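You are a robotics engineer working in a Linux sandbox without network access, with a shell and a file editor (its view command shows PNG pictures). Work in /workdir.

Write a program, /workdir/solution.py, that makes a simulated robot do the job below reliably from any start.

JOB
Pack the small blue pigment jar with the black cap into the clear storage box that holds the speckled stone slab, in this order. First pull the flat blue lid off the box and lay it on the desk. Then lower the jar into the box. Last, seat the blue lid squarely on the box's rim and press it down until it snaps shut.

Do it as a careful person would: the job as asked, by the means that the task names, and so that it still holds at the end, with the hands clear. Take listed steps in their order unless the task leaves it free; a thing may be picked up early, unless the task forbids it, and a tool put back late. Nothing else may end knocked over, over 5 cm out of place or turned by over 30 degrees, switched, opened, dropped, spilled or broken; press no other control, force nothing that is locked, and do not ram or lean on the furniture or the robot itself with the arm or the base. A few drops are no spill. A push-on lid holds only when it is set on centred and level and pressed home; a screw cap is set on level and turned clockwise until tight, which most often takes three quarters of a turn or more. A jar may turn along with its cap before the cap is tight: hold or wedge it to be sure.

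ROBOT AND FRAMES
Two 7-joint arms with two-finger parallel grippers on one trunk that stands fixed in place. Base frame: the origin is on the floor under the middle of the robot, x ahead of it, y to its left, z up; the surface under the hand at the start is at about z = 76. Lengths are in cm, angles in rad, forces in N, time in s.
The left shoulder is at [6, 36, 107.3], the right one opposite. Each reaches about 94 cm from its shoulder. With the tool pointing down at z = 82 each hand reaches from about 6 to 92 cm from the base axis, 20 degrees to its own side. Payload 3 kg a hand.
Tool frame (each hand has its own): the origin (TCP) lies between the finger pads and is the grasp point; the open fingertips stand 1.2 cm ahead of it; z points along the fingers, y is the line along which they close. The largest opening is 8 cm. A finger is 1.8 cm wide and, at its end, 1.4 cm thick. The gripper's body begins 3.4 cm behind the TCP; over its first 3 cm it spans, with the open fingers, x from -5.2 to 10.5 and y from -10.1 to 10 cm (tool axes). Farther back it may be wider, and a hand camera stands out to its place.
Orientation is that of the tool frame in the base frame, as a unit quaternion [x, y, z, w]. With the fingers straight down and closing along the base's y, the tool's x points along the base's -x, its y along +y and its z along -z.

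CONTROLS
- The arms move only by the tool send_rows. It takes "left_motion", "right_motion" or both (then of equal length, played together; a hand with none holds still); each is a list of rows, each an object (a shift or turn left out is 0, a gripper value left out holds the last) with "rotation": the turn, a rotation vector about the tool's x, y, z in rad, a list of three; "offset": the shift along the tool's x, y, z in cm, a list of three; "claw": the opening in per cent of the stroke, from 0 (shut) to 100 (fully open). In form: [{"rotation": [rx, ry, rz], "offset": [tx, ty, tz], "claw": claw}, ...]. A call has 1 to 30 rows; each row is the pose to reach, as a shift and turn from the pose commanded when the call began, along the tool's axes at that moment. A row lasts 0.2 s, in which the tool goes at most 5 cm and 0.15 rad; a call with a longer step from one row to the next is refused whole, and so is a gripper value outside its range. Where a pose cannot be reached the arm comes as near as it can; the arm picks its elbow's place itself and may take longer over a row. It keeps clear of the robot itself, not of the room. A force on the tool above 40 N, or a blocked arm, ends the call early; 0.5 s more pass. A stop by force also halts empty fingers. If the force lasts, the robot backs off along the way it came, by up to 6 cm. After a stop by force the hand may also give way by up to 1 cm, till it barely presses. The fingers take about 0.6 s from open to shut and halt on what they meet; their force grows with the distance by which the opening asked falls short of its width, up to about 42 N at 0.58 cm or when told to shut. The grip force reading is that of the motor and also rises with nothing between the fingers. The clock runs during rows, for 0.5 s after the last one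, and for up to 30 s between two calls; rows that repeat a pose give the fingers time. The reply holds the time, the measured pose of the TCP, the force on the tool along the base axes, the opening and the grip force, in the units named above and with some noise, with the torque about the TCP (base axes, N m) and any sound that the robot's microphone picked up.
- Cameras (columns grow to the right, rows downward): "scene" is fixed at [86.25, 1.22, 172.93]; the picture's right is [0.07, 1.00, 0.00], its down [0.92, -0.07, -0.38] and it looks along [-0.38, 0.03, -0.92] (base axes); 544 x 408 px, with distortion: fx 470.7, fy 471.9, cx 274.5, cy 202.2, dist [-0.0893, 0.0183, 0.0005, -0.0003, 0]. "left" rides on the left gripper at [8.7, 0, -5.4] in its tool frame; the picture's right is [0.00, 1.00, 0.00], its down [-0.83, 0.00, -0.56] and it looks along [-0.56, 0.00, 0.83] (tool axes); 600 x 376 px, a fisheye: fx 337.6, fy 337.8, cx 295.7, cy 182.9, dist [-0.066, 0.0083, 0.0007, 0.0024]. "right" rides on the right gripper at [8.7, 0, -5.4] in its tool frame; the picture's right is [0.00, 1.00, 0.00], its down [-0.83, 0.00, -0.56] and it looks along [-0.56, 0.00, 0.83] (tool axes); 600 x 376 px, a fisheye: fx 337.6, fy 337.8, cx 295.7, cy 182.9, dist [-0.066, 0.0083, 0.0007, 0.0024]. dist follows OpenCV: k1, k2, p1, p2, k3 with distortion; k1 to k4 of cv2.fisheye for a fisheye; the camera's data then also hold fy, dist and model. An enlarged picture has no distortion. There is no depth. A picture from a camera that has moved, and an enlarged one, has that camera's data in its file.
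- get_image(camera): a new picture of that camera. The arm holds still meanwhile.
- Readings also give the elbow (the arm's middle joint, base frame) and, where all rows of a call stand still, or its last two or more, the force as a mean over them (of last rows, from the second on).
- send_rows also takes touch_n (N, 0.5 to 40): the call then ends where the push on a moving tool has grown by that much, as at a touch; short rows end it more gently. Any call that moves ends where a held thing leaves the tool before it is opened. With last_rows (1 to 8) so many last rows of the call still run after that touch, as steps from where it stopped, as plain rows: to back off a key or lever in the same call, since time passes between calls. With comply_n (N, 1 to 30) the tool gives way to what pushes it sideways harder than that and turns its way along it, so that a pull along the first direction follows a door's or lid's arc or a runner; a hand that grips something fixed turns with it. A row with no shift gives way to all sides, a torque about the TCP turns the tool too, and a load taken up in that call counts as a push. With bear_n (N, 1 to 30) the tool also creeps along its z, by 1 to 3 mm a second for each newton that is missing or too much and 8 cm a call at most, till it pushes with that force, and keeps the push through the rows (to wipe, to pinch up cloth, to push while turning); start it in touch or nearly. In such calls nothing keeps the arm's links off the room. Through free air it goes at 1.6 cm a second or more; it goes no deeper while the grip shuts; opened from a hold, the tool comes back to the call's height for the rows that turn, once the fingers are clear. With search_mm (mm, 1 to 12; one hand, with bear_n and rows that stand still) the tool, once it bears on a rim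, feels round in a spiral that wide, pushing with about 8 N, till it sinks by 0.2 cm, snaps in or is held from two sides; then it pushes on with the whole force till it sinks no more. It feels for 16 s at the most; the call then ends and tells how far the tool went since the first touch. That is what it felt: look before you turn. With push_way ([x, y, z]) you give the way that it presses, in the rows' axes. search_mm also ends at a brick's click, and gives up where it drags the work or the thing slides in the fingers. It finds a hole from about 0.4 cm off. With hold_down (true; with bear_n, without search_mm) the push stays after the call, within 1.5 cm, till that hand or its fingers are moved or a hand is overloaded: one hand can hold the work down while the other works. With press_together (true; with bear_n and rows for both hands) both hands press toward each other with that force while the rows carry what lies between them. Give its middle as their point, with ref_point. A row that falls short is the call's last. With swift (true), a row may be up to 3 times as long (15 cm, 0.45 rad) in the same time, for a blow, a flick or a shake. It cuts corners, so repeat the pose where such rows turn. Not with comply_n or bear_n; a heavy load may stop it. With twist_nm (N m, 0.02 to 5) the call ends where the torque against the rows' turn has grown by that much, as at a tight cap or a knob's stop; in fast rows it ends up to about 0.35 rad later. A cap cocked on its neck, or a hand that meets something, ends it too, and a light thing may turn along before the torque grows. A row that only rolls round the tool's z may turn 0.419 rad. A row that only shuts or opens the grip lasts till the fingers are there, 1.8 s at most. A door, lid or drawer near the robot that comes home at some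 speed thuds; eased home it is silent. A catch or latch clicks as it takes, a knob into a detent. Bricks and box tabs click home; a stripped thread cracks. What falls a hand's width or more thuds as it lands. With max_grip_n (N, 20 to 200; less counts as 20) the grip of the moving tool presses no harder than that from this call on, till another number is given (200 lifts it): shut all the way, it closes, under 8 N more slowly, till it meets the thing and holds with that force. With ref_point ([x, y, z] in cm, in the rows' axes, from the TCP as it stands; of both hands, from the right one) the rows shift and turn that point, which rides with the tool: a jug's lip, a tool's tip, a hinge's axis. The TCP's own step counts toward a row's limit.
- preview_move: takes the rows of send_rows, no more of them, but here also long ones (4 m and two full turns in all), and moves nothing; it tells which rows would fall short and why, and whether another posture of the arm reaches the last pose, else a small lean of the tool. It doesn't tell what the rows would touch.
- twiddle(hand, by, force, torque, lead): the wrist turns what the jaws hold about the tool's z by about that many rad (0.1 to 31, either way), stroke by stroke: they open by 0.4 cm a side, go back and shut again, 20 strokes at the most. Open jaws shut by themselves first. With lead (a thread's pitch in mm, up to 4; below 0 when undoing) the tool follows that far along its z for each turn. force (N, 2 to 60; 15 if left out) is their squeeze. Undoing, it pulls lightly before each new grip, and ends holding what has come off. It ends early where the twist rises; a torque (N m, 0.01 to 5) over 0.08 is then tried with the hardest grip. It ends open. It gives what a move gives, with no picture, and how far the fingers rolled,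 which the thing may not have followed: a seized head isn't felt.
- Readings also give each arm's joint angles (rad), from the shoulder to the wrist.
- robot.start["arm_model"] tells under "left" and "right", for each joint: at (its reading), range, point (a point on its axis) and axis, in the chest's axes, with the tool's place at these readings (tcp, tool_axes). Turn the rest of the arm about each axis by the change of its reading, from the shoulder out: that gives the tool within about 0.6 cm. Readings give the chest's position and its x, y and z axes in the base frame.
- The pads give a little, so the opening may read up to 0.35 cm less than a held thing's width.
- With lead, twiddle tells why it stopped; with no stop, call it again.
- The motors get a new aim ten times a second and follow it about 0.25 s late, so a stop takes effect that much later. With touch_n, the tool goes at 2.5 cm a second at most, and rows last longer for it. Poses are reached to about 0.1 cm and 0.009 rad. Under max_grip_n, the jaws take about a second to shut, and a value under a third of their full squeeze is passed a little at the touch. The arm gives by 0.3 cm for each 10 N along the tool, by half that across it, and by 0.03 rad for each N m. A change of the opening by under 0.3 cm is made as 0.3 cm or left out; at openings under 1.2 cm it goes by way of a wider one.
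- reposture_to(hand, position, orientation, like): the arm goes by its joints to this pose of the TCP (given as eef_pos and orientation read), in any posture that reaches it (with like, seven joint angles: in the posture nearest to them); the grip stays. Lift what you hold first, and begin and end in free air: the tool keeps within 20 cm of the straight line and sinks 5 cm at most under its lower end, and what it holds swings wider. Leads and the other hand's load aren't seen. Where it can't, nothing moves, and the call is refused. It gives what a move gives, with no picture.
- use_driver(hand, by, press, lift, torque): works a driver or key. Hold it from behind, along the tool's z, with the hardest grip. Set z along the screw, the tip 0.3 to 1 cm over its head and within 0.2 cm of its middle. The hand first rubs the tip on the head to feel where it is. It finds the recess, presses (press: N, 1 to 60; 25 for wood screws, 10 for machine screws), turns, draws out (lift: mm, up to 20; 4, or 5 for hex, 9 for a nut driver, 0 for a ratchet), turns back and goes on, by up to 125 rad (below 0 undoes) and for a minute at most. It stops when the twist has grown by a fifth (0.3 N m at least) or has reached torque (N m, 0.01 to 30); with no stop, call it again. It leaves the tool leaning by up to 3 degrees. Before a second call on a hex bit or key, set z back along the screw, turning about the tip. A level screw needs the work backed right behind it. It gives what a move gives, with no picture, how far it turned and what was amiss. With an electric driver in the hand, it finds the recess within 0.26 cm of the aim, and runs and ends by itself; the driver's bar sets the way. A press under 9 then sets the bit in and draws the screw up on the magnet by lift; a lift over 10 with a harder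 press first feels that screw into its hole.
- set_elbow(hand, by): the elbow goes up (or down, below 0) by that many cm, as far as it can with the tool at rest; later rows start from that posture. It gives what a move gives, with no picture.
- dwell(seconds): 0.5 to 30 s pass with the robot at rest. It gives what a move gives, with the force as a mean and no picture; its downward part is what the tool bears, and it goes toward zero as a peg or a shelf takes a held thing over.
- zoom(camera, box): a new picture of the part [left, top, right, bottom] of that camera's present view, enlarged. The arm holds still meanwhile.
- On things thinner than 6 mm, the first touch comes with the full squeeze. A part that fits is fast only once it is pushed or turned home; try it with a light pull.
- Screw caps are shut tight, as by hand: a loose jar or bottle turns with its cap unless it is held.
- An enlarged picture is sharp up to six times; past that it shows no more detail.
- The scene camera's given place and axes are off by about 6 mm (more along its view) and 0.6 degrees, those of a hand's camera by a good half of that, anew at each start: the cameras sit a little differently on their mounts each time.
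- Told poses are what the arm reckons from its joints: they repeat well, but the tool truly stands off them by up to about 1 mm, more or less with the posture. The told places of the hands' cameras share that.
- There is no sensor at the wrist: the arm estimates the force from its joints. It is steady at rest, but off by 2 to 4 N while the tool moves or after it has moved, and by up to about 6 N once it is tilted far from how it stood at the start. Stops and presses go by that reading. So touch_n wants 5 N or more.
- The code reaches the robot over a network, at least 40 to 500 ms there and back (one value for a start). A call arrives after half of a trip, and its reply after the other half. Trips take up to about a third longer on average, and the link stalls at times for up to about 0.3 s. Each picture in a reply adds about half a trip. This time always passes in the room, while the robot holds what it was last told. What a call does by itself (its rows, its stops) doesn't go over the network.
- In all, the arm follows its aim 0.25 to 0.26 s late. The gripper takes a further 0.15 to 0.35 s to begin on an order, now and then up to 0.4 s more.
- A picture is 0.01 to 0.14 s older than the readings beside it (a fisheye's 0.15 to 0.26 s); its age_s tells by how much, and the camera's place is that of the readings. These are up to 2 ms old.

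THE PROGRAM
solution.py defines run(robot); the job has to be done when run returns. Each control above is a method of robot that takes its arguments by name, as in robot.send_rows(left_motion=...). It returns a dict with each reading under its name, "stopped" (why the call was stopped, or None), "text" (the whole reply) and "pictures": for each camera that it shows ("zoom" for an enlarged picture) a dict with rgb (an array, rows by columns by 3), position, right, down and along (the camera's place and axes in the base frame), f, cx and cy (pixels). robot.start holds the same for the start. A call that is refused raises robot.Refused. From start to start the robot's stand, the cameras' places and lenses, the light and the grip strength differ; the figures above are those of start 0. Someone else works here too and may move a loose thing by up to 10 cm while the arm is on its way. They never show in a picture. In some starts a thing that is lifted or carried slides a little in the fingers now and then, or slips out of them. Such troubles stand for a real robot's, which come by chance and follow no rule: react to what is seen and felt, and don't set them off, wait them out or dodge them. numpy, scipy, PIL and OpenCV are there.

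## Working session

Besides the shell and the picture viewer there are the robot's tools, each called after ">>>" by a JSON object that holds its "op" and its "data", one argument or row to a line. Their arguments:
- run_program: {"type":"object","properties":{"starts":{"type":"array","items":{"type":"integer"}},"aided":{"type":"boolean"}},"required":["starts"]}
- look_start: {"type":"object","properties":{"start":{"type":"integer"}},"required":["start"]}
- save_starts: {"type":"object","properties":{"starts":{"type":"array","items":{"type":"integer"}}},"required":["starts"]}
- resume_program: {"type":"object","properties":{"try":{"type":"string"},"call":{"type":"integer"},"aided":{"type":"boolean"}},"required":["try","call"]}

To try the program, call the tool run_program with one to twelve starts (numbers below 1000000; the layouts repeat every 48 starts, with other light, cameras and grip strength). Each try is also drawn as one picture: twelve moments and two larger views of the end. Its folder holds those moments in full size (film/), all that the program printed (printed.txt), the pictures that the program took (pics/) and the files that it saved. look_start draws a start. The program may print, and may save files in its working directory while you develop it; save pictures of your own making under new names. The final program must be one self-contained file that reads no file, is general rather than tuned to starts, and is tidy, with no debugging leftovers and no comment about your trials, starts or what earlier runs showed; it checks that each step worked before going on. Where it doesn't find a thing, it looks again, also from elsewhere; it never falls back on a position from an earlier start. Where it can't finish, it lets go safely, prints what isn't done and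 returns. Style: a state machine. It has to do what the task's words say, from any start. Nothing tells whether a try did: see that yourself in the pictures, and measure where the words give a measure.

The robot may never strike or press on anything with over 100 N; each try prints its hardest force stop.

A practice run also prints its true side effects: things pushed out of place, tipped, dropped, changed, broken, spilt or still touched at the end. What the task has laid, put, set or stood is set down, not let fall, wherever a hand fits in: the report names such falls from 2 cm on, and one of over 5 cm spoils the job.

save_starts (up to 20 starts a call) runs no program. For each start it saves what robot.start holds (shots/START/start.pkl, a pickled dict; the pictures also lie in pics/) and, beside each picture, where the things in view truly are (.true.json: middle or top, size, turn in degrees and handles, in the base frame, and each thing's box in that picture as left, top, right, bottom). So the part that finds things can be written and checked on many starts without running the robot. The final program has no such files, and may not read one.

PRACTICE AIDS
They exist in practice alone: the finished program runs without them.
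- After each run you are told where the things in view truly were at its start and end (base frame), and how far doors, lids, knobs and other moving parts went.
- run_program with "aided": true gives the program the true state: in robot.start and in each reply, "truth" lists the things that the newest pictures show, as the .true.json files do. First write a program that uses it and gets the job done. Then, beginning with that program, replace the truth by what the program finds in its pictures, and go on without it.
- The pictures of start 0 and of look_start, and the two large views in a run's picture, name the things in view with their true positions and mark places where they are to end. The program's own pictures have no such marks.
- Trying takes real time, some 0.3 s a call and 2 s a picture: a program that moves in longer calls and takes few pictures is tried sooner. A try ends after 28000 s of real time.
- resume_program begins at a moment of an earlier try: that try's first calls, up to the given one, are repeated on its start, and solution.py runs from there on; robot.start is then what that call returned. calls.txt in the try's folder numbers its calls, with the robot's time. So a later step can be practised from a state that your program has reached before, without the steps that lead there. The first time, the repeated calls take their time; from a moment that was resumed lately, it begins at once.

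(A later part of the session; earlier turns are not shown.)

View /tmp/m.png

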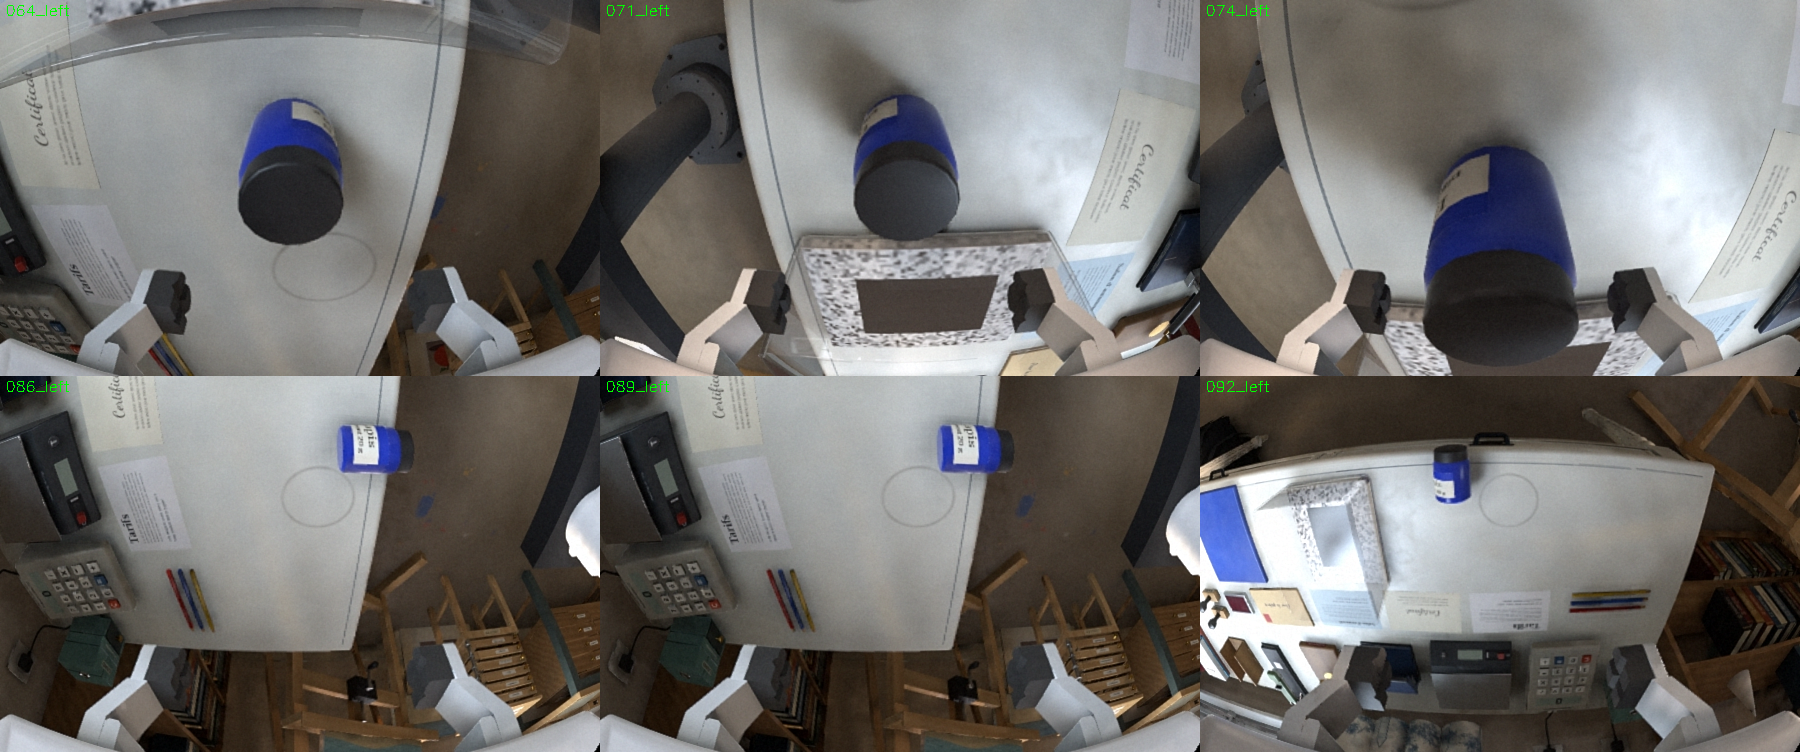

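```bash
cd /workdir && wc main.py && sed -n 1,420p main.py
```

```text
  863  4688 39777 main.py
"""Pack the pigment jar into the clear storage box and snap the blue lid shut.

Lengths are in cm. A "place" is (x, y, yaw in degrees) of a thing's middle in the base frame; the
x of the box and of the lid runs along their long side.

The lid is wider than the jaws and holds harder than the box weighs. So one hand levers it loose
against the other, and both carry it between the sides of their open fingers. The clear box is
followed by the speckles of its slab. Lid and slab are always measured from the same view relative
to the box, which cancels the camera's mounting error.
"""
from collections import Counter

import cv2
import numpy as np
from scipy.optimize import least_squares
from scipy.spatial.transform import Rotation

DESK = 76.0
RIM = DESK + 11.2
SLAB = DESK + 1.6
BOX_HALF = np.array([11.0, 8.7])
LID_HALF = np.array([11.55, 9.3])
LID_THICK = 1.4
LID_ROUNDING = 0.45
JAR_RADIUS = 2.6
CAP_RADIUS = 2.35
JAR_HEIGHT = 7.5

SIDE = {"left": 1, "right": -1}
SHOULDER = {"left": np.array([6.0, 36.0]), "right": np.array([6.0, -36.0])}
REACH = 79.5                 # level distance from the shoulder, fingers down at the desk
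TRAVEL = RIM + 16.0          # height at which the hands move freely
FINGERTIP = 1.2              # how far the fingertips stand ahead of the TCP

PRY_PUSHES = (0.9, 1.3, 1.7, 1.7)   # how far each hand is aimed into the box's wall
CLAMP_PUSH = 0.6             # the same for the lid's edge
CLAMP_X = -5.0               # where along the lid the hands hold it
CLAMP_GAP = 0.7              # room beside the lid on the way down
LID_ASIDE = 31.0             # from the box's middle to that of the lid laid down
JAR_GRIP_DEPTH = 1.0
CENTRED = 0.15


class Setback(Exception):
    """A step did not work and may be tried again."""


# ------------------------------------------------------------------------------------ geometry

def rot(axis, degrees):
    return Rotation.from_euler(axis, degrees, degrees=True).as_matrix()


def frame(z, x):
    """The tool orientation with its fingers along z and its camera side toward x."""
    z = np.array(z, float) / np.linalg.norm(z)
    x = np.array(x, float) - z * np.dot(x, z)
    x /= np.linalg.norm(x)
    return np.column_stack([x, np.cross(z, x), z])


def at(place, points):
    """Points given in a place's axes (z stays the height), in the base frame."""
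    return np.asarray(points, float) @ rot("z", place[2]).T + [place[0], place[1], 0.0]


def within(place, point):
    """The level position of a base-frame point in a place's axes."""
    return rot("z", place[2])[:2, :2].T @ (np.asarray(point)[:2] - place[:2])


def pose_at(place, position, orientation):
    return at(place, position), rot("z", place[2]) @ orientation


def apart(a, b):
    """The largest distance between like points of a lid at two places."""
    return np.hypot(*(a - b)[:2]) + np.radians(abs(a[2] - b[2])) * LID_HALF[0]


def upright(camera_y, lean=0.0):
    """Fingers down and leaning toward +y by `lean` degrees, with the camera on the given side."""
    return rot("x", lean) @ frame([0, 0, -1], [0, camera_y, 0])


def survey_pose(place, top):
    """The right hand's view onto a lid's top and, below its edge, the slab."""
    return pose_at(place, [0, -17.3, top + 15], upright(-1, 20))


def clamp_poses(place, bottom, push):
    """Both hands with the flat sides of their open fingers against the lid's long edges."""
    poses = {}
    for hand, side in SIDE.items():
        axes = upright(side, side)
        edge = np.array([CLAMP_X, side * (LID_HALF[1] - push), bottom + 0.2])
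        poses[hand] = pose_at(place, edge - axes @ [-0.9, 0, FINGERTIP], axes)
    return poses


def backstop_pose(box, push):
    """The left fingertips against the box's wall, steep enough to stay over the jar."""
    axes = upright(-1, -40)
    wall = np.array([-3.8, BOX_HALF[1] - push, RIM - 1.25])
    return pose_at(box, wall - axes @ [0.9, 0, FINGERTIP], axes)


def lever_pose(box, push, roll, height):
    """The right hand level: one finger on the wall, the other at `height` under the lid's brim."""
    axes = rot("y", -roll) @ rot("z", -4.5) @ rot("x", -5) @ frame([0, 1, 0], [0, 0, 1])
    position = np.array([0, 0, height]) - axes @ [0.9, 1.9, FINGERTIP]
    position[1] = push - BOX_HALF[1] - (axes @ [0.9, -1.9, FINGERTIP])[1]
    return pose_at(box, position, axes)


# -------------------------------------------------------------------------------------- vision

def project(pic, points):
    """The pixels of base-frame points; those that the lens cannot see fall outside the picture."""
    rays = np.asarray(points, float) - pic["position"]
    depth = np.maximum(rays @ np.array(pic["along"]), 1e-3)
    a, b = rays @ np.array(pic["right"]) / depth, rays @ np.array(pic["down"]) / depth
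    radius = np.maximum(np.hypot(a, b), 1e-9)
    scale, seen = 1.0, radius < 1.2
    if pic.get("model") == "fisheye":
        angle = np.arctan(radius)
        scale = angle * np.polyval([*pic["dist"][::-1], 1], angle ** 2) / radius
        seen = angle < 1.3
    elif pic.get("dist") is not None:
        scale = np.polyval([pic["dist"][1], pic["dist"][0], 1], radius ** 2)
    pixels = np.stack([pic["cx"] + pic["f"] * a * scale,
                       pic["cy"] + pic.get("fy", pic["f"]) * b * scale], axis=-1)
    return np.where(seen[..., None], pixels, -1e3)


def sample(image, pixels, outside=0.0):
    """The image's values at a two-dimensional array of pixels."""
    return cv2.remap(image, pixels.astype(np.float32), None, cv2.INTER_LINEAR,
                     borderMode=cv2.BORDER_CONSTANT, borderValue=(outside,) * 3)


def grid(place, half, cell, z):
    """Level points round a place: rows run along its x, columns along its y."""
    xs, ys = (np.arange(-round(h / cell), round(h / cell) + 1) * cell for h in half)
    x, y = np.meshgrid(xs, ys, indexing="ij")
    return at(place, np.stack([x, y, np.full_like(x, z)], axis=-1))


def colours(pic):
    return np.asarray(pic["rgb"], np.float32)


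def blueness(rgb):
    return (rgb[..., 2] - np.maximum(rgb[..., 0], rgb[..., 1])) / (rgb[..., 2] + 25)


def spot_lid(pic, bottom):
    """The rough place of a lid at that height, and how well blue fills it and no more."""
    cell = 0.5
    blue = np.clip((blueness(colours(pic)) - 0.2) * 10, -1, 1)
    inner, outer = (tuple(int(2 * (h + more) / cell) for h in LID_HALF[::-1]) for more in (0, 4))
    best_place, best = None, 0.0
    for yaw in range(-90, 90, 5):
        points = grid(np.array([58.0, 0.0, yaw]), (75, 75), cell, bottom + LID_THICK)
        top_view = sample(blue, project(pic, points))
        cover = cv2.blur(top_view, inner) - np.maximum(cv2.blur(top_view, outer) - 0.4, 0) * 1.5
        cover *= (np.abs(points[..., 0] - 58) < 28) & (np.abs(points[..., 1]) < 55)
        index = np.unravel_index(cover.argmax(), cover.shape)
        if cover[index] > best:
            best_place, best = np.array([*points[index][:2], yaw]), float(cover[index])
    return best_place, best


def lid_outline(state, eye):
    """Points on the silhouette of a lid at (x, y, yaw, bottom), with their outward directions."""
    place, bottom = state[:3], state[3]
    eye = np.array([*within(place, eye), eye[2]])
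    points, normals = [], []
    for axis in (0, 1):
        along = np.eye(3)[1 - axis]
        for sign in (-1, 1):
            out = np.eye(3)[axis] * sign
            facing = eye @ out > LID_HALF[axis]
            middle = out * (LID_HALF[axis] - LID_ROUNDING)
            middle[2] = bottom + (LID_ROUNDING if facing else LID_THICK - LID_ROUNDING)
            normal = np.cross(along, middle - eye)
            normal *= np.sign(normal @ out) / np.linalg.norm(normal)
            steps = np.linspace(-1, 1, 30)[:, None] * (LID_HALF[1 - axis] - 1.2)
            points.append(middle + LID_ROUNDING * normal + steps * along)
            normals.append(np.tile(normal, (len(steps), 1)))
    return at(place, np.vstack(points)), np.vstack(normals) @ rot("z", place[2]).T


def blue_edges(pic, rgb, points, normals, search):
    """Where blue ends near each outline point: pixel, direction, pixels per cm, whether found."""
    pixels = project(pic, points)
    ways = (project(pic, points + 0.1 * normals) - pixels) * 10
    tangents = np.gradient(pixels.reshape(4, -1, 2), axis=1).reshape(-1, 2)
    across = tangents[:, ::-1] * [1, -1] / (np.linalg.norm(tangents, axis=1)[:, None] + 1e-9)
    scales = np.sum(ways * across, axis=1)
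    across *= np.sign(scales)[:, None]
    scales = np.maximum(np.abs(scales), 1.0)
    steps = np.arange(-1, 1.001, 0.5 / (search * np.median(scales) + 4))
    steps *= search * np.median(scales) + 4
    profiles = sample(rgb, pixels[:, None] + steps[:, None] * across[:, None], np.nan)
    blue = blueness(profiles)
    drop = np.nan_to_num(np.where(blue[:, :-8] > 0.15, blue[:, :-8] - blue[:, 8:], 0.0))
    window = drop.argmax(axis=1)[:, None] + np.arange(8)
    change = np.nan_to_num(np.sum(np.diff(profiles, axis=1) ** 2, axis=2))
    weights = np.take_along_axis(change, window, axis=1) + 1e-9
    shifts = np.sum(weights * (steps[window] + 0.25), axis=1) / weights.sum(axis=1)
    return pixels + shifts[:, None] * across, across, scales, drop.max(axis=1) > 0.1


def fit_lid(pic, place, bottom):
    """The lid's (x, y, yaw, bottom) fitted to its edges from a rough place, or None."""
    rgb = cv2.GaussianBlur(colours(pic), (0, 0), 0.8)
    eye = np.array(pic["position"], float)
    state = np.array([*place, bottom])
    for search in (2.0, 1.2, 0.5, 0.2, 0.2):
        edges, across, scales, found = blue_edges(pic, rgb, *lid_outline(state, eye), search)

        def misfit(trial):
            pixels = project(pic, lid_outline(trial, eye)[0])
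            return np.append(found * np.sum((pixels - edges) * across, axis=1) / scales,
                             0.05 * (trial[3] - bottom))

        state = least_squares(misfit, state, loss="cauchy", f_scale=search / 4).x
    per_edge = (found & (np.abs(misfit(state)[:-1]) < 0.15)).reshape(4, -1).mean(axis=1)
    if np.sort(per_edge)[1] < 0.3 or per_edge.mean() < 0.45 or abs(state[3] - bottom) > 1.5:
        return None
    return state


def find_lid(pic, bottom, guess=None):
    """The place of a level lid at that height, or None."""
    state = None if guess is None else fit_lid(pic, guess, bottom)
    if state is None:
        guess, cover = spot_lid(pic, bottom)
        state = fit_lid(pic, guess, bottom) if cover > 0.3 else None
    return None if state is None else state[:3]


class Slab:
    """Follows the box by the speckles along its slab's right edge."""

    CELL = 0.08
    HALF = (8.4, 2.0)
    MIDDLE = np.array([0.0, -5.5, 0.0])

    def __init__(self, pic, box):
        self.pattern = self.texture(pic, box, 0.0)

    def texture(self, pic, box, margin):
        """The fine grain of the strip seen from above, with a margin all round."""
        pad = 12
        half = np.add(self.HALF, margin + pad * self.CELL)
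        points = grid(np.array([*at(box, self.MIDDLE)[:2], box[2]]), half, self.CELL, SLAB)
        gray = np.log(sample(colours(pic).mean(axis=2), project(pic, points), 128.0) + 20)
        grain = cv2.GaussianBlur(gray, (0, 0), 1.2) - cv2.GaussianBlur(gray, (0, 0), 5.0)
        return np.clip(grain[pad:-pad, pad:-pad], -0.12, 0.12)

    def search(self, pic, box, margin, turns):
        best_place, best = box, -1.0
        for turn in turns:
            trial = box + [0, 0, turn]
            scores = cv2.matchTemplate(self.texture(pic, trial, margin), self.pattern,
                                       cv2.TM_CCORR)
            index = np.array(np.unravel_index(scores.argmax(), scores.shape))
            if scores.max() > best:
                shift = (index - (np.array(scores.shape) - 1) / 2) * self.CELL
                best_place, best = np.array([*at(trial, [*shift, 0])[:2], trial[2]]), scores.max()
        return best_place

    def locate(self, pic, box):
        """The box's place, searched first near `box` and then widely, or None."""
        pattern = (self.pattern / np.linalg.norm(self.pattern)).ravel()

        def misfit(change):
            seen = self.texture(pic, place + change - 1, 0.0).ravel()
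            return seen / (np.linalg.norm(seen) + 1e-9) - pattern

        for margin, turns in ((1.6, np.arange(-3, 3.1, 1.5)), (14.0, np.arange(-30, 30.1, 1.5))):
            place = self.search(pic, box, margin, turns)
            fit = least_squares(misfit, np.ones(3), diff_step=[0.02, 0.02, 0.1], max_nfev=12)
            self.match = 1 - fit.cost
            if self.match > 0.5:
                return place + fit.x - 1
        return None


def find_jar(pic, middle, radius, base):
    """The level position of the jar standing at height `base` within a square, or None."""
    rgb = cv2.GaussianBlur(colours(pic), (0, 0), 1.0)
    gray = rgb.mean(axis=2)
    blue = np.clip((blueness(rgb) - 0.15) * 6, 0, 1)
    dark = np.clip((0.7 - gray / np.percentile(gray, 85)) * 4, 0, 1) * (1 - blue)
    top = [base + JAR_HEIGHT]

    def share(image, spots, radius, angles, heights):
        """The image's mean on rings round each spot; angles count from the camera's side."""
        toward = np.arctan2(*(np.array(pic["position"]) - spots)[:, 1::-1].T)
        angle, z = (part.ravel() for part in np.meshgrid(np.radians(angles), heights))
        angle = toward[:, None] + angle
        points = np.stack([radius * np.cos(angle), radius * np.sin(angle), z + 0 * angle], axis=-1)
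        return sample(image, project(pic, spots[:, None] + points)).mean(axis=1)

    far = np.arange(90, 271, 15)
    spots = grid(np.array([*middle, 0.0]), (radius, radius), 0.5, 0.0).reshape(-1, 3)
    cap = (share(dark, spots, 0.8, far[::4], top) + share(dark, spots, 1.8, far * 2, top)) / 2
    body = share(blue, spots, JAR_RADIUS, np.arange(-60, 61, 30), base + np.arange(0.7, 5, 1.3))
    beside = share(blue, spots, JAR_RADIUS + 1, (-110, -90, 90, 110), base + np.arange(1.5, 5, 1.5))
    beyond = share(dark, spots, CAP_RADIUS + 0.7, far, top)
    fits = (cap > 0.7) & (body > 0.35) & (beside < 0.2) & ((beyond < 0.35) | (base > DESK))
    if not fits.any():
        return None
    rough = spots[np.argmax((cap + body - beside - beyond + 2) * fits)]
    spots = grid(rough, (1.0, 1.0), 0.05, 0.0).reshape(-1, 3)
    edge = (share(dark, spots, CAP_RADIUS - 0.15, far, top)
            - share(dark, spots, CAP_RADIUS + 0.15, far, top))
    return spots[edge > edge.max() - 0.05, :2].mean(axis=0)


def free_place(pic, wanted, suits):
    """The suitable place nearest to `wanted` where the lid would lie on bare desk, or None."""
    cell = 0.25
    points = grid(wanted, (26, 20), cell, DESK)
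    rgb = cv2.medianBlur(sample(colours(pic), project(pic, points)).astype(np.uint8), 5) + 1.0
    rows, columns = rgb.shape[0] // 2, rgb.shape[1] // 2
    ratio = np.log(rgb / np.median(rgb[rows - 40:rows + 40, columns - 30:columns + 30], (0, 1)))
    taken = (ratio.mean(axis=2) < -0.6) | (np.ptp(ratio, axis=2) > 0.25)
    size = tuple(2 * int((h + 0.5) / cell) + 1 for h in LID_HALF[::-1])
    share = cv2.blur(taken.astype(np.float32), size)
    cost = share + 0.003 * np.linalg.norm(points[..., :2] - wanted[:2], axis=2)
    for index in zip(*np.unravel_index(np.argsort(cost, axis=None)[:4000], cost.shape)):
        place = np.array([*points[index][:2], wanted[2]])
        if share[index] < 0.12 and suits(place):
            return place
    return None


# ---------------------------------------------------------------------------------------- arms

class Arms:
    """Moves the hands to base-frame poses and keeps the readings and the sounds heard."""

    def __init__(self, robot):
        self.robot = robot
        self.reading = robot.start
        self.aim = {hand: self.pose(hand) for hand in SIDE}
        self.heard = set()

    def pose(self, hand):
        return (np.array(self.reading[hand + "_eef_pos"], float),
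                Rotation.from_quat(self.reading[hand + "_orientation"]).as_matrix())

    def force(self, hand):
        return np.array(self.reading[hand + "_ft_force"], float)

    def gap(self, hand):
        return self.reading[hand + "_finger_gap"]

    def squeeze(self):
        """How hard the hands press toward each other."""
        way = self.pose("left")[0] - self.pose("right")[0]
        return (self.force("left") - self.force("right")) @ way / np.linalg.norm(way) / 2

    def picture(self, camera):
        return self.robot.get_image(camera=camera)["pictures"][camera]

    def enlarged(self, camera, box):
        return self.robot.zoom(camera=camera, box=box)["pictures"]["zoom"]

    def play(self, paths, claws=None, preview=False, **options):
        """Follow lists of poses. True if a touch ended them; any other stop is a setback."""
        claws = claws or {}
        for first in range(0, max(map(len, paths.values())), 30):
            parts = {hand: path[first:first + 30] for hand, path in paths.items()}
            rows = {}
            for hand, part in parts.items():
                origin, axes = self.aim[hand]
                claw = {"claw": claws[hand]} if hand in claws else {}
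                rows[hand + "_motion"] = [
                    {"offset": (axes.T @ (p - origin)).tolist(),
                     "rotation": Rotation.from_matrix(axes.T @ r).as_rotvec().tolist(), **claw}
                    for p, r in part]
            if preview and "fall short" in self.robot.preview_move(**rows)["text"]:
                raise Setback("the arms cannot follow that way")
            self.reading = self.robot.send_rows(**rows, **options)
            stopped = self.reading["stopped"]
            for line in self.reading["text"].splitlines():
                if line.startswith("heard"):
                    self.heard.update(sound for sound in ("pop", "snap") if sound in line)
            for hand, part in parts.items():
                self.aim[hand] = self.pose(hand) if stopped else part[-1]
            if stopped and "touch_n" in options:
                return True
            if stopped:
                raise Setback(stopped)
        return False

    def move(self, goals, step=4.0, rest=0, loaded=False, ease=False, **options):
        """Go straight to poses. Loaded hands start from their aim, free ones from where they are."""
        count, spans = 1, {}
        for hand, (position, axes) in goals.items():
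            if not loaded:
                self.aim[hand] = self.pose(hand)
            shift = position - self.aim[hand][0]
            turn = Rotation.from_matrix(self.aim[hand][1].T @ axes).as_rotvec()
            spans[hand] = shift, turn
            count = max(count, np.linalg.norm(shift) / step, np.linalg.norm(turn) / 0.14)
        count = int(np.ceil(count * (2 if ease else 1)))
        shares = np.arange(1, count + 1) / count
        shares = np.append(shares * (2 - shares) if ease else shares, np.ones(rest))
        paths = {hand: [(self.aim[hand][0] + t * shift,
                         self.aim[hand][1] @ Rotation.from_rotvec(t * turn).as_matrix())
                        for t in shares] for hand, (shift, turn) in spans.items()}
        return self.play(paths, **options)

    def shift(self, hands, by, **options):
```

```bash
cd /workdir && sed -n 420,1000p main.py; echo ------; cat dev.py; cat mk.sh; cat ed.py; cat vt.py
```

```text
    def shift(self, hands, by, **options):
        return self.move({hand: (self.aim[hand][0] + by, self.aim[hand][1]) for hand in hands},
                         loaded=True, **options)

    def set_claws(self, claws):
        self.shift(claws, np.zeros(3), rest=3, claws=claws)

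    def rise(self, height=TRAVEL - 5, hands=SIDE):
        goals = {hand: (np.array([*self.pose(hand)[0][:2], height]), self.pose(hand)[1])
                 for hand in hands if self.pose(hand)[0][2] < height - 1}
        if goals:
            self.move(goals)

    def travel(self, goals, **options):
        """Go over everything on the desk; a half turn passes with the camera toward the robot."""
        self.rise(hands=goals)
        halfway, flips = {}, False
        for hand, (position, axes) in goals.items():
            here, now = self.pose(hand)
            middle = np.array([*(here + position)[:2] / 2, TRAVEL])
            halfway[hand] = middle, now
            if Rotation.from_matrix(now.T @ axes).magnitude() > 2.0:
                halfway[hand], flips = (middle, frame(now[:, 2] + axes[:, 2], [-1, 0, 0])), True
        if flips:
            self.move(halfway)
        above = {hand: (np.array([*p[:2], max(p[2], TRAVEL - 5)]), r)
                 for hand, (p, r) in goals.items()}
        if any(p[2] < TRAVEL - 5 for p, _ in goals.values()):
            self.move(above, claws=options.get("claws"))
        self.move(goals, **options)


# ----------------------------------------------------------------------------------------- job

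class Job:
    """The state machine. Each state begins and ends with empty hands and returns the next one."""

    MOST_TRIES = 6

    def __init__(self, robot):
        self.robot = robot
        self.arms = Arms(robot)
        self.tries = Counter()
        self.to_do = ["take the lid off", "put the jar into the box", "snap the lid shut"]
        self.holding = None
        self.box = self.slab = self.spot = self.lid = self.jar = None
        self.camera_error = np.zeros(3)    # a lid's place in the standard view, less its true one
        self.seat_error = np.zeros(3)      # where the lid came to lie, less where it was aimed

    def run(self):
        state, trouble = self.find_box, "no step failed outright"
        while state is not None:
            self.tries[state.__name__] += 1
            if self.tries[state.__name__] > self.MOST_TRIES:
                print(f"Not done: {', '.join(self.to_do)}. Stuck at {state.__name__}: {trouble}.")
                break
            try:
                state = state()
            except (Setback, self.robot.Refused) as setback:
                trouble = str(setback)
                print(f"{state.__name__}: {trouble}")
                self.let_go()
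        self.let_go()

    def done(self, step):
        if step in self.to_do:
            self.to_do.remove(step)

    def let_go(self):
        """Set down whatever is held, then take the hands up and clear."""
        arms = self.arms
        for _ in range(3):
            try:
                holding, self.holding = self.holding, None
                if holding == "jar":
                    if arms.gap("left") > JAR_RADIUS:
                        depth = arms.aim["left"][0][2] - DESK - JAR_HEIGHT + 2
                        arms.shift(["left"], [0, 0, -depth], step=0.5, touch_n=6)
                    arms.set_claws({"left": 100})
                if holding == "lid" and arms.squeeze() > 5:
                    depth = arms.aim["left"][0][2] - DESK - FINGERTIP - 0.2
                    arms.shift(SIDE, [0, 0, -depth], step=0.5, touch_n=6)
                if holding in ("lid", "box"):
                    way = arms.aim["left"][0] - arms.aim["right"][0]
                    way *= (1.5 if holding == "lid" else 3.5) / np.linalg.norm(way)
                    arms.move({hand: (arms.aim[hand][0] + side * way, arms.aim[hand][1])
                               for hand, side in SIDE.items()}, step=0.5, loaded=True)
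                arms.rise(TRAVEL)
                return
            except (Setback, self.robot.Refused) as setback:
                print(f"letting go: {setback}")

    # ---- looking

    def left_aside(self, place):
        return pose_at(place, [-2.5, 20, TRAVEL], upright(1))

    def survey(self, place, bottom, left=None):
        """An enlarged picture of a place from the right hand's standard view."""
        goals = {"right": survey_pose(place, bottom + LID_THICK)}
        if left is not None:
            goals["left"] = left
        self.arms.travel(goals, rest=3, claws={"right": 100})
        return self.arms.enlarged("right", [150, 40, 450, 340])

    def lookouts(self):
        """Fresh pictures from one vantage point after another."""
        yield from (self.arms.picture(camera) for camera in ("right", "scene", "left"))
        for x, y in ((48, 32), (60, 20), (40, 20)):
            self.arms.travel({hand: (np.array([x, side * y, TRAVEL + 14]),
                                     frame([0, 0, -1], [-1, 0, 0])) for hand, side in SIDE.items()},
                             rest=1)
            yield from (self.arms.picture(camera) for camera in ("right", "left", "scene"))

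    def lid_in(self, pic, bottom, guess):
        """The true place of the lid in a picture from the standard view, or None."""
        seen = find_lid(pic, bottom, guess)
        return None if seen is None else seen - self.camera_error

    def survey_lid(self, place, bottom):
        """The lid's place and a picture of it from the standard view, or None."""
        for _ in range(4):
            pic = self.survey(place, bottom)
            seen = self.lid_in(pic, bottom, place)
            if seen is None:
                seen, cover = spot_lid(self.arms.picture("right"), bottom)
                if cover < 0.3 or apart(seen, place) < 1:
                    return None
            elif apart(seen, place) < 1.5:
                return seen, pic
            place = seen
        return None

    def search_lid(self, place, bottom):
        """Like survey_lid, but looks all over the desk when the lid is not near `place`."""
        found = None if place is None else self.survey_lid(place, bottom)
        for pic in () if found else self.lookouts():
            place = find_lid(pic, bottom)
            found = None if place is None else self.survey_lid(place, bottom)
            if found:
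                break
        if not found:
            raise Setback("the lid is not to be seen lying level")
        return found

    def survey_box(self, left=None):
        """Bring the box's place up to date and return the picture from the standard view."""
        for _ in range(4):
            pic = self.survey(self.box, RIM, left)
            seen = self.slab.locate(pic, self.box)
            if seen is not None and apart(seen, self.box) < 1.0:
                self.box = seen
                return pic
            for other in self.lookouts() if seen is None else ():
                seen = self.slab.locate(other, self.box)
                if seen is not None:
                    break
            if seen is None:
                break
            self.box, left = seen, None
        raise Setback("the box is not to be seen")

    def suits_lid(self, place, margin=0.9):
        """Whether both hands can get at a lid that lies there, the left camera clear of the box."""
        poses = clamp_poses(place, DESK, -CLAMP_GAP)
        if any(np.linalg.norm(poses[hand][0][:2] - SHOULDER[hand]) > REACH - margin for hand in SIDE):
            return False
        position, axes = poses["left"]
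        corners = [within(self.box, position + axes @ [x, y, 0])
                   for x, y in ((10.6, -3), (10.6, 3), (5.2, -10.1), (5.2, 10.1))]
        return abs(place[2]) < 20 and all(y < -BOX_HALF[1] - margin for _, y in corners)

    # ---- handling the lid

    def carry_lid(self, start, low, end, high, step):
        count = int(np.ceil(max(np.hypot(apart(start, end), high - low) / step, 1)))
        poses = [clamp_poses(start + t * (end - start), low + t * (high - low), CLAMP_PUSH)
                 for t in np.append(np.arange(1, count + 1) / count, 1)]
        self.arms.play({hand: [pose[hand] for pose in poses] for hand in SIDE},
                       preview=apart(start, end) > 3)
        if self.arms.squeeze() < 5:
            raise Setback("the lid slipped from between the hands")

    def take_lid(self, place, bottom):
        """Close both hands on the lid, whose place is given as the hands reckon it."""
        arms = self.arms
        arms.travel(clamp_poses(place, bottom + 3, -CLAMP_GAP), step=2.5, ease=True,
                    claws={"left": 100, "right": 100})
        if not self.lid_between_hands(place, bottom):
            raise Setback("the lid has been moved")
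        arms.move(clamp_poses(place, bottom, -CLAMP_GAP), step=0.8, ease=True)
        self.holding = "lid"
        arms.move(clamp_poses(place, bottom, CLAMP_PUSH), step=0.4, rest=2, loaded=True)
        if arms.squeeze() < 5:
            raise Setback("the lid is not between the hands")

    def lid_between_hands(self, place, bottom):
        """Whether the right camera shows the lid's near edge where it is expected."""
        pic = self.arms.picture("right")
        blue = blueness(colours(pic))

        def share(y, z):
            points = at(place, [[(CLAMP_X + x, y, z) for x in np.linspace(-3.5, 3.5, 15)]])
            return np.mean(sample(blue, project(pic, points)) > 0.2)

        inside = share(0.5 - LID_HALF[1], bottom + LID_THICK)
        return inside > 0.6 and share(-LID_HALF[1] - 1.2, bottom) < 0.3

    def release_lid(self, place, bottom):
        self.arms.move(clamp_poses(place, bottom, -CLAMP_GAP), step=0.3, loaded=True)
        self.holding = None
        self.arms.rise()

    def seat_held_lid(self, height):
        """Lower the lid, held at that height over the box, onto the rim."""
        aim = self.box - self.seat_error
        self.carry_lid(aim, height, aim, RIM + 0.15, 0.3)
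        self.release_lid(aim, RIM + 0.15)

    def slide_lid(self):
        """Draw the lid over the desk to its spot, under the right hand's fingertips."""
        arms, top = self.arms, DESK + LID_THICK + FINGERTIP
        arms.travel({"right": pose_at(self.lid, [0, 0, top + 2], upright(-1)),
                     "left": self.left_aside(self.box)}, ease=True)
        arms.move({"right": pose_at(self.lid, [0, 0, top - 0.5], upright(-1))}, step=0.4, rest=1)
        arms.move({"right": pose_at(self.spot, [0, 0, top - 0.5], upright(-1))}, step=1.0,
                  loaded=True)
        arms.shift(["right"], [0, 0, 3], step=1.0)

    # ---- states

    def find_box(self):
        """Measure the shut box by its lid, seen twice with the camera rolled half a turn.

        The camera's errors across its view cancel in the mean of the two; that along its view
        shows in the lid's height.
        """
        arms = self.arms
        place, pic = self.search_lid(self.box, RIM)
        first = fit_lid(pic, place + self.camera_error, RIM)
        arms.travel({"right": lever_pose(place, -11.5, 2, RIM + 11),
                     "left": pose_at(place, [-3.8, 15, RIM + 11], upright(-1, -40))},
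                    claws={"left": 100, "right": 12.5}, rest=3)
        second = fit_lid(arms.picture("right"), place, RIM)
        self.box = place
        if first is None or second is None or apart(first[:3], second[:3]) > 2.5:
            raise Setback("the two views of the box do not agree")
        mean = (first + second) / 2
        self.box = np.array([*at(mean, [0, 1.3 * (mean[3] - RIM), 0])[:2], first[2]])
        self.camera_error = first[:3] - self.box
        self.slab = Slab(pic, self.box)
        return self.pry_lid

    def pry_lid(self):
        """Pinch the box between the hands and roll the right one, which levers the lid up."""
        arms, box, low = self.arms, self.box, RIM - 0.25
        push = PRY_PUSHES[min(self.tries["pry_lid"], len(PRY_PUSHES)) - 1]
        arms.move({"right": lever_pose(box, -2, 2, low), "left": backstop_pose(box, -2)},
                  step=3.0, ease=True)
        seen = find_lid(arms.picture("right"), RIM, box)
        if seen is None or apart(seen, box) > 2.0:
            return self.find_box
        arms.heard.clear()
        self.holding = "box"
        try:
            arms.move({"right": lever_pose(box, push, 2, low), "left": backstop_pose(box, push)},
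                      step=0.4, rest=2, loaded=True)
            for stroke in range(1, 11):
                roll, lift = 2 + 2.3 * stroke, min(0.2 * stroke, 0.5 + 0.03 * stroke)
                arms.move({"right": lever_pose(box, push, roll, low + lift)}, rest=1, loaded=True)
                if "pop" in arms.heard:
                    break
            arms.move({"right": lever_pose(box, push, roll, low - 0.1)}, step=0.2, loaded=True)
        except Setback as setback:
            print(f"pry_lid: {setback}")
        self.let_go()
        return self.choose_spot if "pop" in arms.heard else self.find_box

    def choose_spot(self):
        """Find bare desk for the lid, to the right of the box."""
        wanted = np.array([self.box[0] - 0.5, self.box[1] - LID_ASIDE, 0.0])
        height = TRAVEL + 2 + 4 * self.tries["choose_spot"]
        self.arms.travel({"right": pose_at(wanted, [0, -9, height], upright(-1))}, rest=1)
        self.spot = free_place(self.arms.picture("right"), wanted, self.suits_lid)
        if self.spot is None:
            raise Setback("there is no room for the lid on the desk")
        return self.lay_lid

    def lay_lid(self):
        """Lift the loose lid off the box and lay it on the desk."""
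        lid = self.lid_in(self.survey_box(self.left_aside(self.box)), RIM, self.box)
        if lid is None:
            return self.check_lid_off
        self.take_lid(lid, RIM + 0.1)
        self.carry_lid(lid, RIM + 0.1, lid, RIM + 2, 0.6)
        self.carry_lid(lid, RIM + 2, self.spot, RIM + 2, 1.5)
        self.carry_lid(self.spot, RIM + 2, self.spot, DESK + 1, 1.0)
        self.carry_lid(self.spot, DESK + 1, self.spot, DESK, 0.25)
        self.release_lid(self.spot, DESK)
        self.lid = self.spot
        return self.check_lid_off

    def check_lid_off(self):
        """See that the lid lies on the desk."""
        self.lid, _ = self.search_lid(self.spot, DESK)
        self.done("take the lid off")
        return self.stow_jar

    def search_jar(self):
        """The jar's rough position on the desk, from above where it was last and then elsewhere."""
        guess = at(self.box, [0, 25, 0])[:2] if self.jar is None else self.jar
        self.arms.travel({"left": (np.array([*guess, TRAVEL + 3]), upright(-1, 10))}, rest=1,
                         claws={"left": 100})
        jar = find_jar(self.arms.picture("left"), guess, 20, DESK)
        for pic in self.lookouts() if jar is None else ():
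            jar = find_jar(pic, self.box[:2], 44, DESK)
            if jar is not None:
                break
        if jar is None:
            raise Setback("the jar is not to be seen standing on the desk")
        return jar

    def look_at_jar(self, camera_y):
        """The jar as seen from just over where it is thought to be, or None."""
        arms, goal = self.arms, (np.array([*self.jar, RIM + 2]), upright(camera_y))
        if np.linalg.norm(arms.pose("left")[0] - goal[0]) < 12 and \
                arms.pose("left")[1][:, 0] @ goal[1][:, 0] > 0:
            arms.move({"left": goal}, rest=2)
        else:
            arms.travel({"left": goal}, rest=2)
        return find_jar(arms.picture("left"), self.jar, 14, DESK)

    def locate_jar(self):
        """Hover until the jar stays put; the mean of two opposite views is where it stands."""
        seen = None
        for _ in range(6):
            self.jar = self.search_jar() if seen is None else seen
            seen = self.look_at_jar(-1)
            if seen is None or np.linalg.norm(seen - self.jar) > 0.4:
                continue
            opposite = self.look_at_jar(1)
            if opposite is not None and np.linalg.norm(opposite - seen) < 3.0:
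                self.jar = (seen + opposite) / 2
                return opposite
            seen = opposite
        raise Setback("the jar is not to be seen standing still")

    def stow_jar(self):
        """Take the jar by its cap and set it on the slab."""
        arms, grip = self.arms, JAR_HEIGHT - JAR_GRIP_DEPTH
        self.survey_box(self.left_aside(self.box))
        seen = self.locate_jar()
        touched = arms.move({"left": (np.array([*self.jar, DESK + grip]), upright(1))}, step=0.5,
                            touch_n=8)
        again = find_jar(arms.picture("left"), self.jar, 10, DESK)
        if touched or again is None or np.linalg.norm(again - seen) > 1.2:
            raise Setback("the jar has been moved")
        self.holding = "jar"
        arms.set_claws({"left": 0})
        self.check_jar_held()
        high = RIM + grip + 2.5
        arms.move({"left": (np.array([*self.jar, high]), upright(1))}, step=2.5)
        self.check_jar_held()
        arms.move({"left": pose_at(self.box, [0, 0, high], upright(1))}, step=2.5)
        self.check_jar_held()
        aimed = self.box
        self.survey_box()
        if apart(aimed, self.box) > 1:
            arms.move({"left": pose_at(self.box, [0, 0, high], upright(1))}, step=2.5)
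        arms.move({"left": pose_at(self.box, [0, 0, SLAB + grip + 2.5], upright(1))}, step=2.0)
        arms.move({"left": pose_at(self.box, [0, 0, SLAB + grip - 0.6], upright(1))}, step=0.25,
                  touch_n=5)
        arms.set_claws({"left": 100})
        self.holding = None
        return self.check_jar

    def check_jar_held(self):
        if abs(self.arms.gap("left") - 2 * JAR_RADIUS) > 0.8:
            raise Setback("the jar is not between the fingers")

    def check_jar(self):
        """See that the jar stands in the box."""
        self.arms.rise(hands=["left"])
        self.arms.move({"left": pose_at(self.box, [0, 3, TRAVEL], upright(1))}, rest=1)
        if find_jar(self.arms.picture("left"), self.box[:2], 8, SLAB) is None:
            return self.stow_jar
        self.done("put the jar into the box")
        return self.replace_lid

    def replace_lid(self):
        """Carry the lid back and set it on the rim."""
        self.survey_box(self.left_aside(self.box))
        self.lid, _ = self.search_lid(self.lid, DESK)
        lid = self.lid
        if not self.suits_lid(lid, margin=0.3):
            self.slide_lid()
            self.lid = self.spot
            return self.replace_lid
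        aim = self.box - self.seat_error
        self.take_lid(lid, DESK)
        self.carry_lid(lid, DESK, lid, RIM + 2, 1.0)
        self.carry_lid(lid, RIM + 2, aim, RIM + 2, 1.5)
        self.seat_held_lid(RIM + 2)
        return self.centre_lid

    def centre_lid(self):
        """Compare lid and box, and set the lid on anew while it is off centre."""
        lid = self.lid_in(self.survey_box(), RIM, self.box)
        if lid is None:
            return self.replace_lid
        error = lid - self.box
        if np.hypot(*error[:2]) < CENTRED and abs(error[2]) < 0.6:
            return self.press_lid
        if apart(lid, self.box) < 1.5:
            self.seat_error += error
        self.take_lid(lid, RIM + 0.1)
        self.carry_lid(lid, RIM + 0.1, lid, RIM + 1, 0.4)
        self.carry_lid(lid, RIM + 1, self.box - self.seat_error, RIM + 1, 0.5)
        self.seat_held_lid(RIM + 1)
        return self.centre_lid

    def press_lid(self):
        """Press on the lid's middle, harder step by step, until it snaps."""
        arms, top = self.arms, RIM + LID_THICK + FINGERTIP + 0.1
        middle = self.box
        arms.travel({"right": pose_at(middle, [0, 0, top + 0.6], upright(-1)),
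                     "left": self.left_aside(self.box + [0, 5, 0])}, step=2.0, ease=True)
        unloaded = arms.force("right")[2]
        arms.heard.clear()
        for depth in np.arange(0.5, 2.3, 0.25):
            arms.move({"right": pose_at(middle, [0, 0, top - depth], upright(-1))}, step=0.2,
                      rest=1, loaded=True)
            if "snap" in arms.heard or arms.force("right")[2] - unloaded > 31:
                break
        arms.shift(["right"], [0, 0, 4], step=0.8)
        if "snap" not in arms.heard:
            return self.centre_lid
        self.done("snap the lid shut")
        print("Done: the jar is in the box and the lid has snapped shut.")
        return None


def run(robot):
    Job(robot).run()
------


# ---- practice logging
np.set_printoptions(precision=2, suppress=True, linewidth=200)
_N={'clear storage box':'B','storage box lid':'L','lapis jar':'J','ink slab':'S'}
class _Proxy:
    def __init__(s,r):
        s._r=r; s.Refused=r.Refused; s.start=r.start; s.T={}; s.prev={}; s.note(r.start,True)
    def note(s,rep,quiet=False):
        for t in rep.get('truth') or []:
            n=_N.get(t['name'])
            if not n: continue
            k=np.array([*t['centre'],((t.get('yaw') or 0)+(90 if n!='S' else 0)+90)%180-90,t.get('tilt') or 0]); s.T[n]=k
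            p=s.prev.get(n)
            if p is None: s.prev[n]=k
            elif n!='S' and (np.abs(p-k)[:3].max()>0.35 or np.abs(p-k)[3:].max()>1.5):
                s.prev[n]=k; print('{%s %s}'%(n,' '.join('%g'%v for v in k)),end=' ')
    def __getattr__(s,name):
        f=getattr(s._r,name)
        def g(**kw):
            rep=f(**kw)
            if name in('get_image','zoom'): s.note(rep)
            elif name=='send_rows':
                for l in rep['text'].split('\n'):
                    if not l.startswith(('left_','right_','clock','chest','left joints','right joints','stops so far')) and l.strip():
                        print('<%s>'%l[:90 if 'touch' not in l else 24],end=' ')
            return rep
        return g
def _wrap(name,after=None):
    f=getattr(Job,name)
    def g(self,*a,**k):
        if after is None: print('\n'+name+'@%.0f'%self.arms.reading['clock'],end=' ')
        r=f(self,*a,**k)
        if after: after(self,r,a)
        return r
    g.__name__=name; setattr(Job,name,g)
def _t(self,n): return self.robot.T[n][[0,1,3]]
_wrap('find_box',lambda s,r,a:print('err',s.box-_t(s,'B'),'cam',s.camera_error,end=' '))
_wrap('choose_spot',lambda s,r,a:print('spot',s.spot-s.box,end=' '))
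_wrap('locate_jar',lambda s,r,a:print('jarerr',s.jar-s.robot.T['J'][:2],end=' '))
_wrap('lid_in',lambda s,r,a:print('lid-box',r-s.box,'true',_t(s,'L')-_t(s,'B'),end=' ') if r is not None and a[1]==RIM and s.slab else None)
_wrap('take_lid',lambda s,r,a:print('sq%.0f'%s.arms.squeeze(),end=' '))
for _n in ('find_box','pry_lid','lay_lid','stow_jar','replace_lid','centre_lid','press_lid','slide_lid'):
    if hasattr(Job,_n): _wrap(_n)
_play=Arms.play
def _p(self,*a,**k):
    n=set(self.heard); r=_play(self,*a,**k)
    if self.heard-n: print('F',self.force('right'),'was',getattr(self,'_f',None),end=' ')
    self._f=self.force('right')
    return r
Arms.play=_p
def run(robot):
    Job(_Proxy(robot)).run()
#!/bin/bash
cat main.py "$@" > solution.py
s=open('/workdir/main.py').read()
def rep(a,b,c=1):
    global s
    assert s.count(a)>=1,a
    s=s.replace(a,b) if c==0 else s.replace(a,b,c)
def between(a,b,new):
    global s
    i=s.index(a); j=s.index(b,i); s=s[:i]+new+s[j:]
def save(): open('/workdir/main.py','w').write(s)
import json,glob,cv2,numpy as np,sys,time,pickle
import main as M
def load(f):
    p=json.load(open(f[:-4]+'.json')); p['rgb']=cv2.imread(f)[...,::-1].copy(); return p
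```

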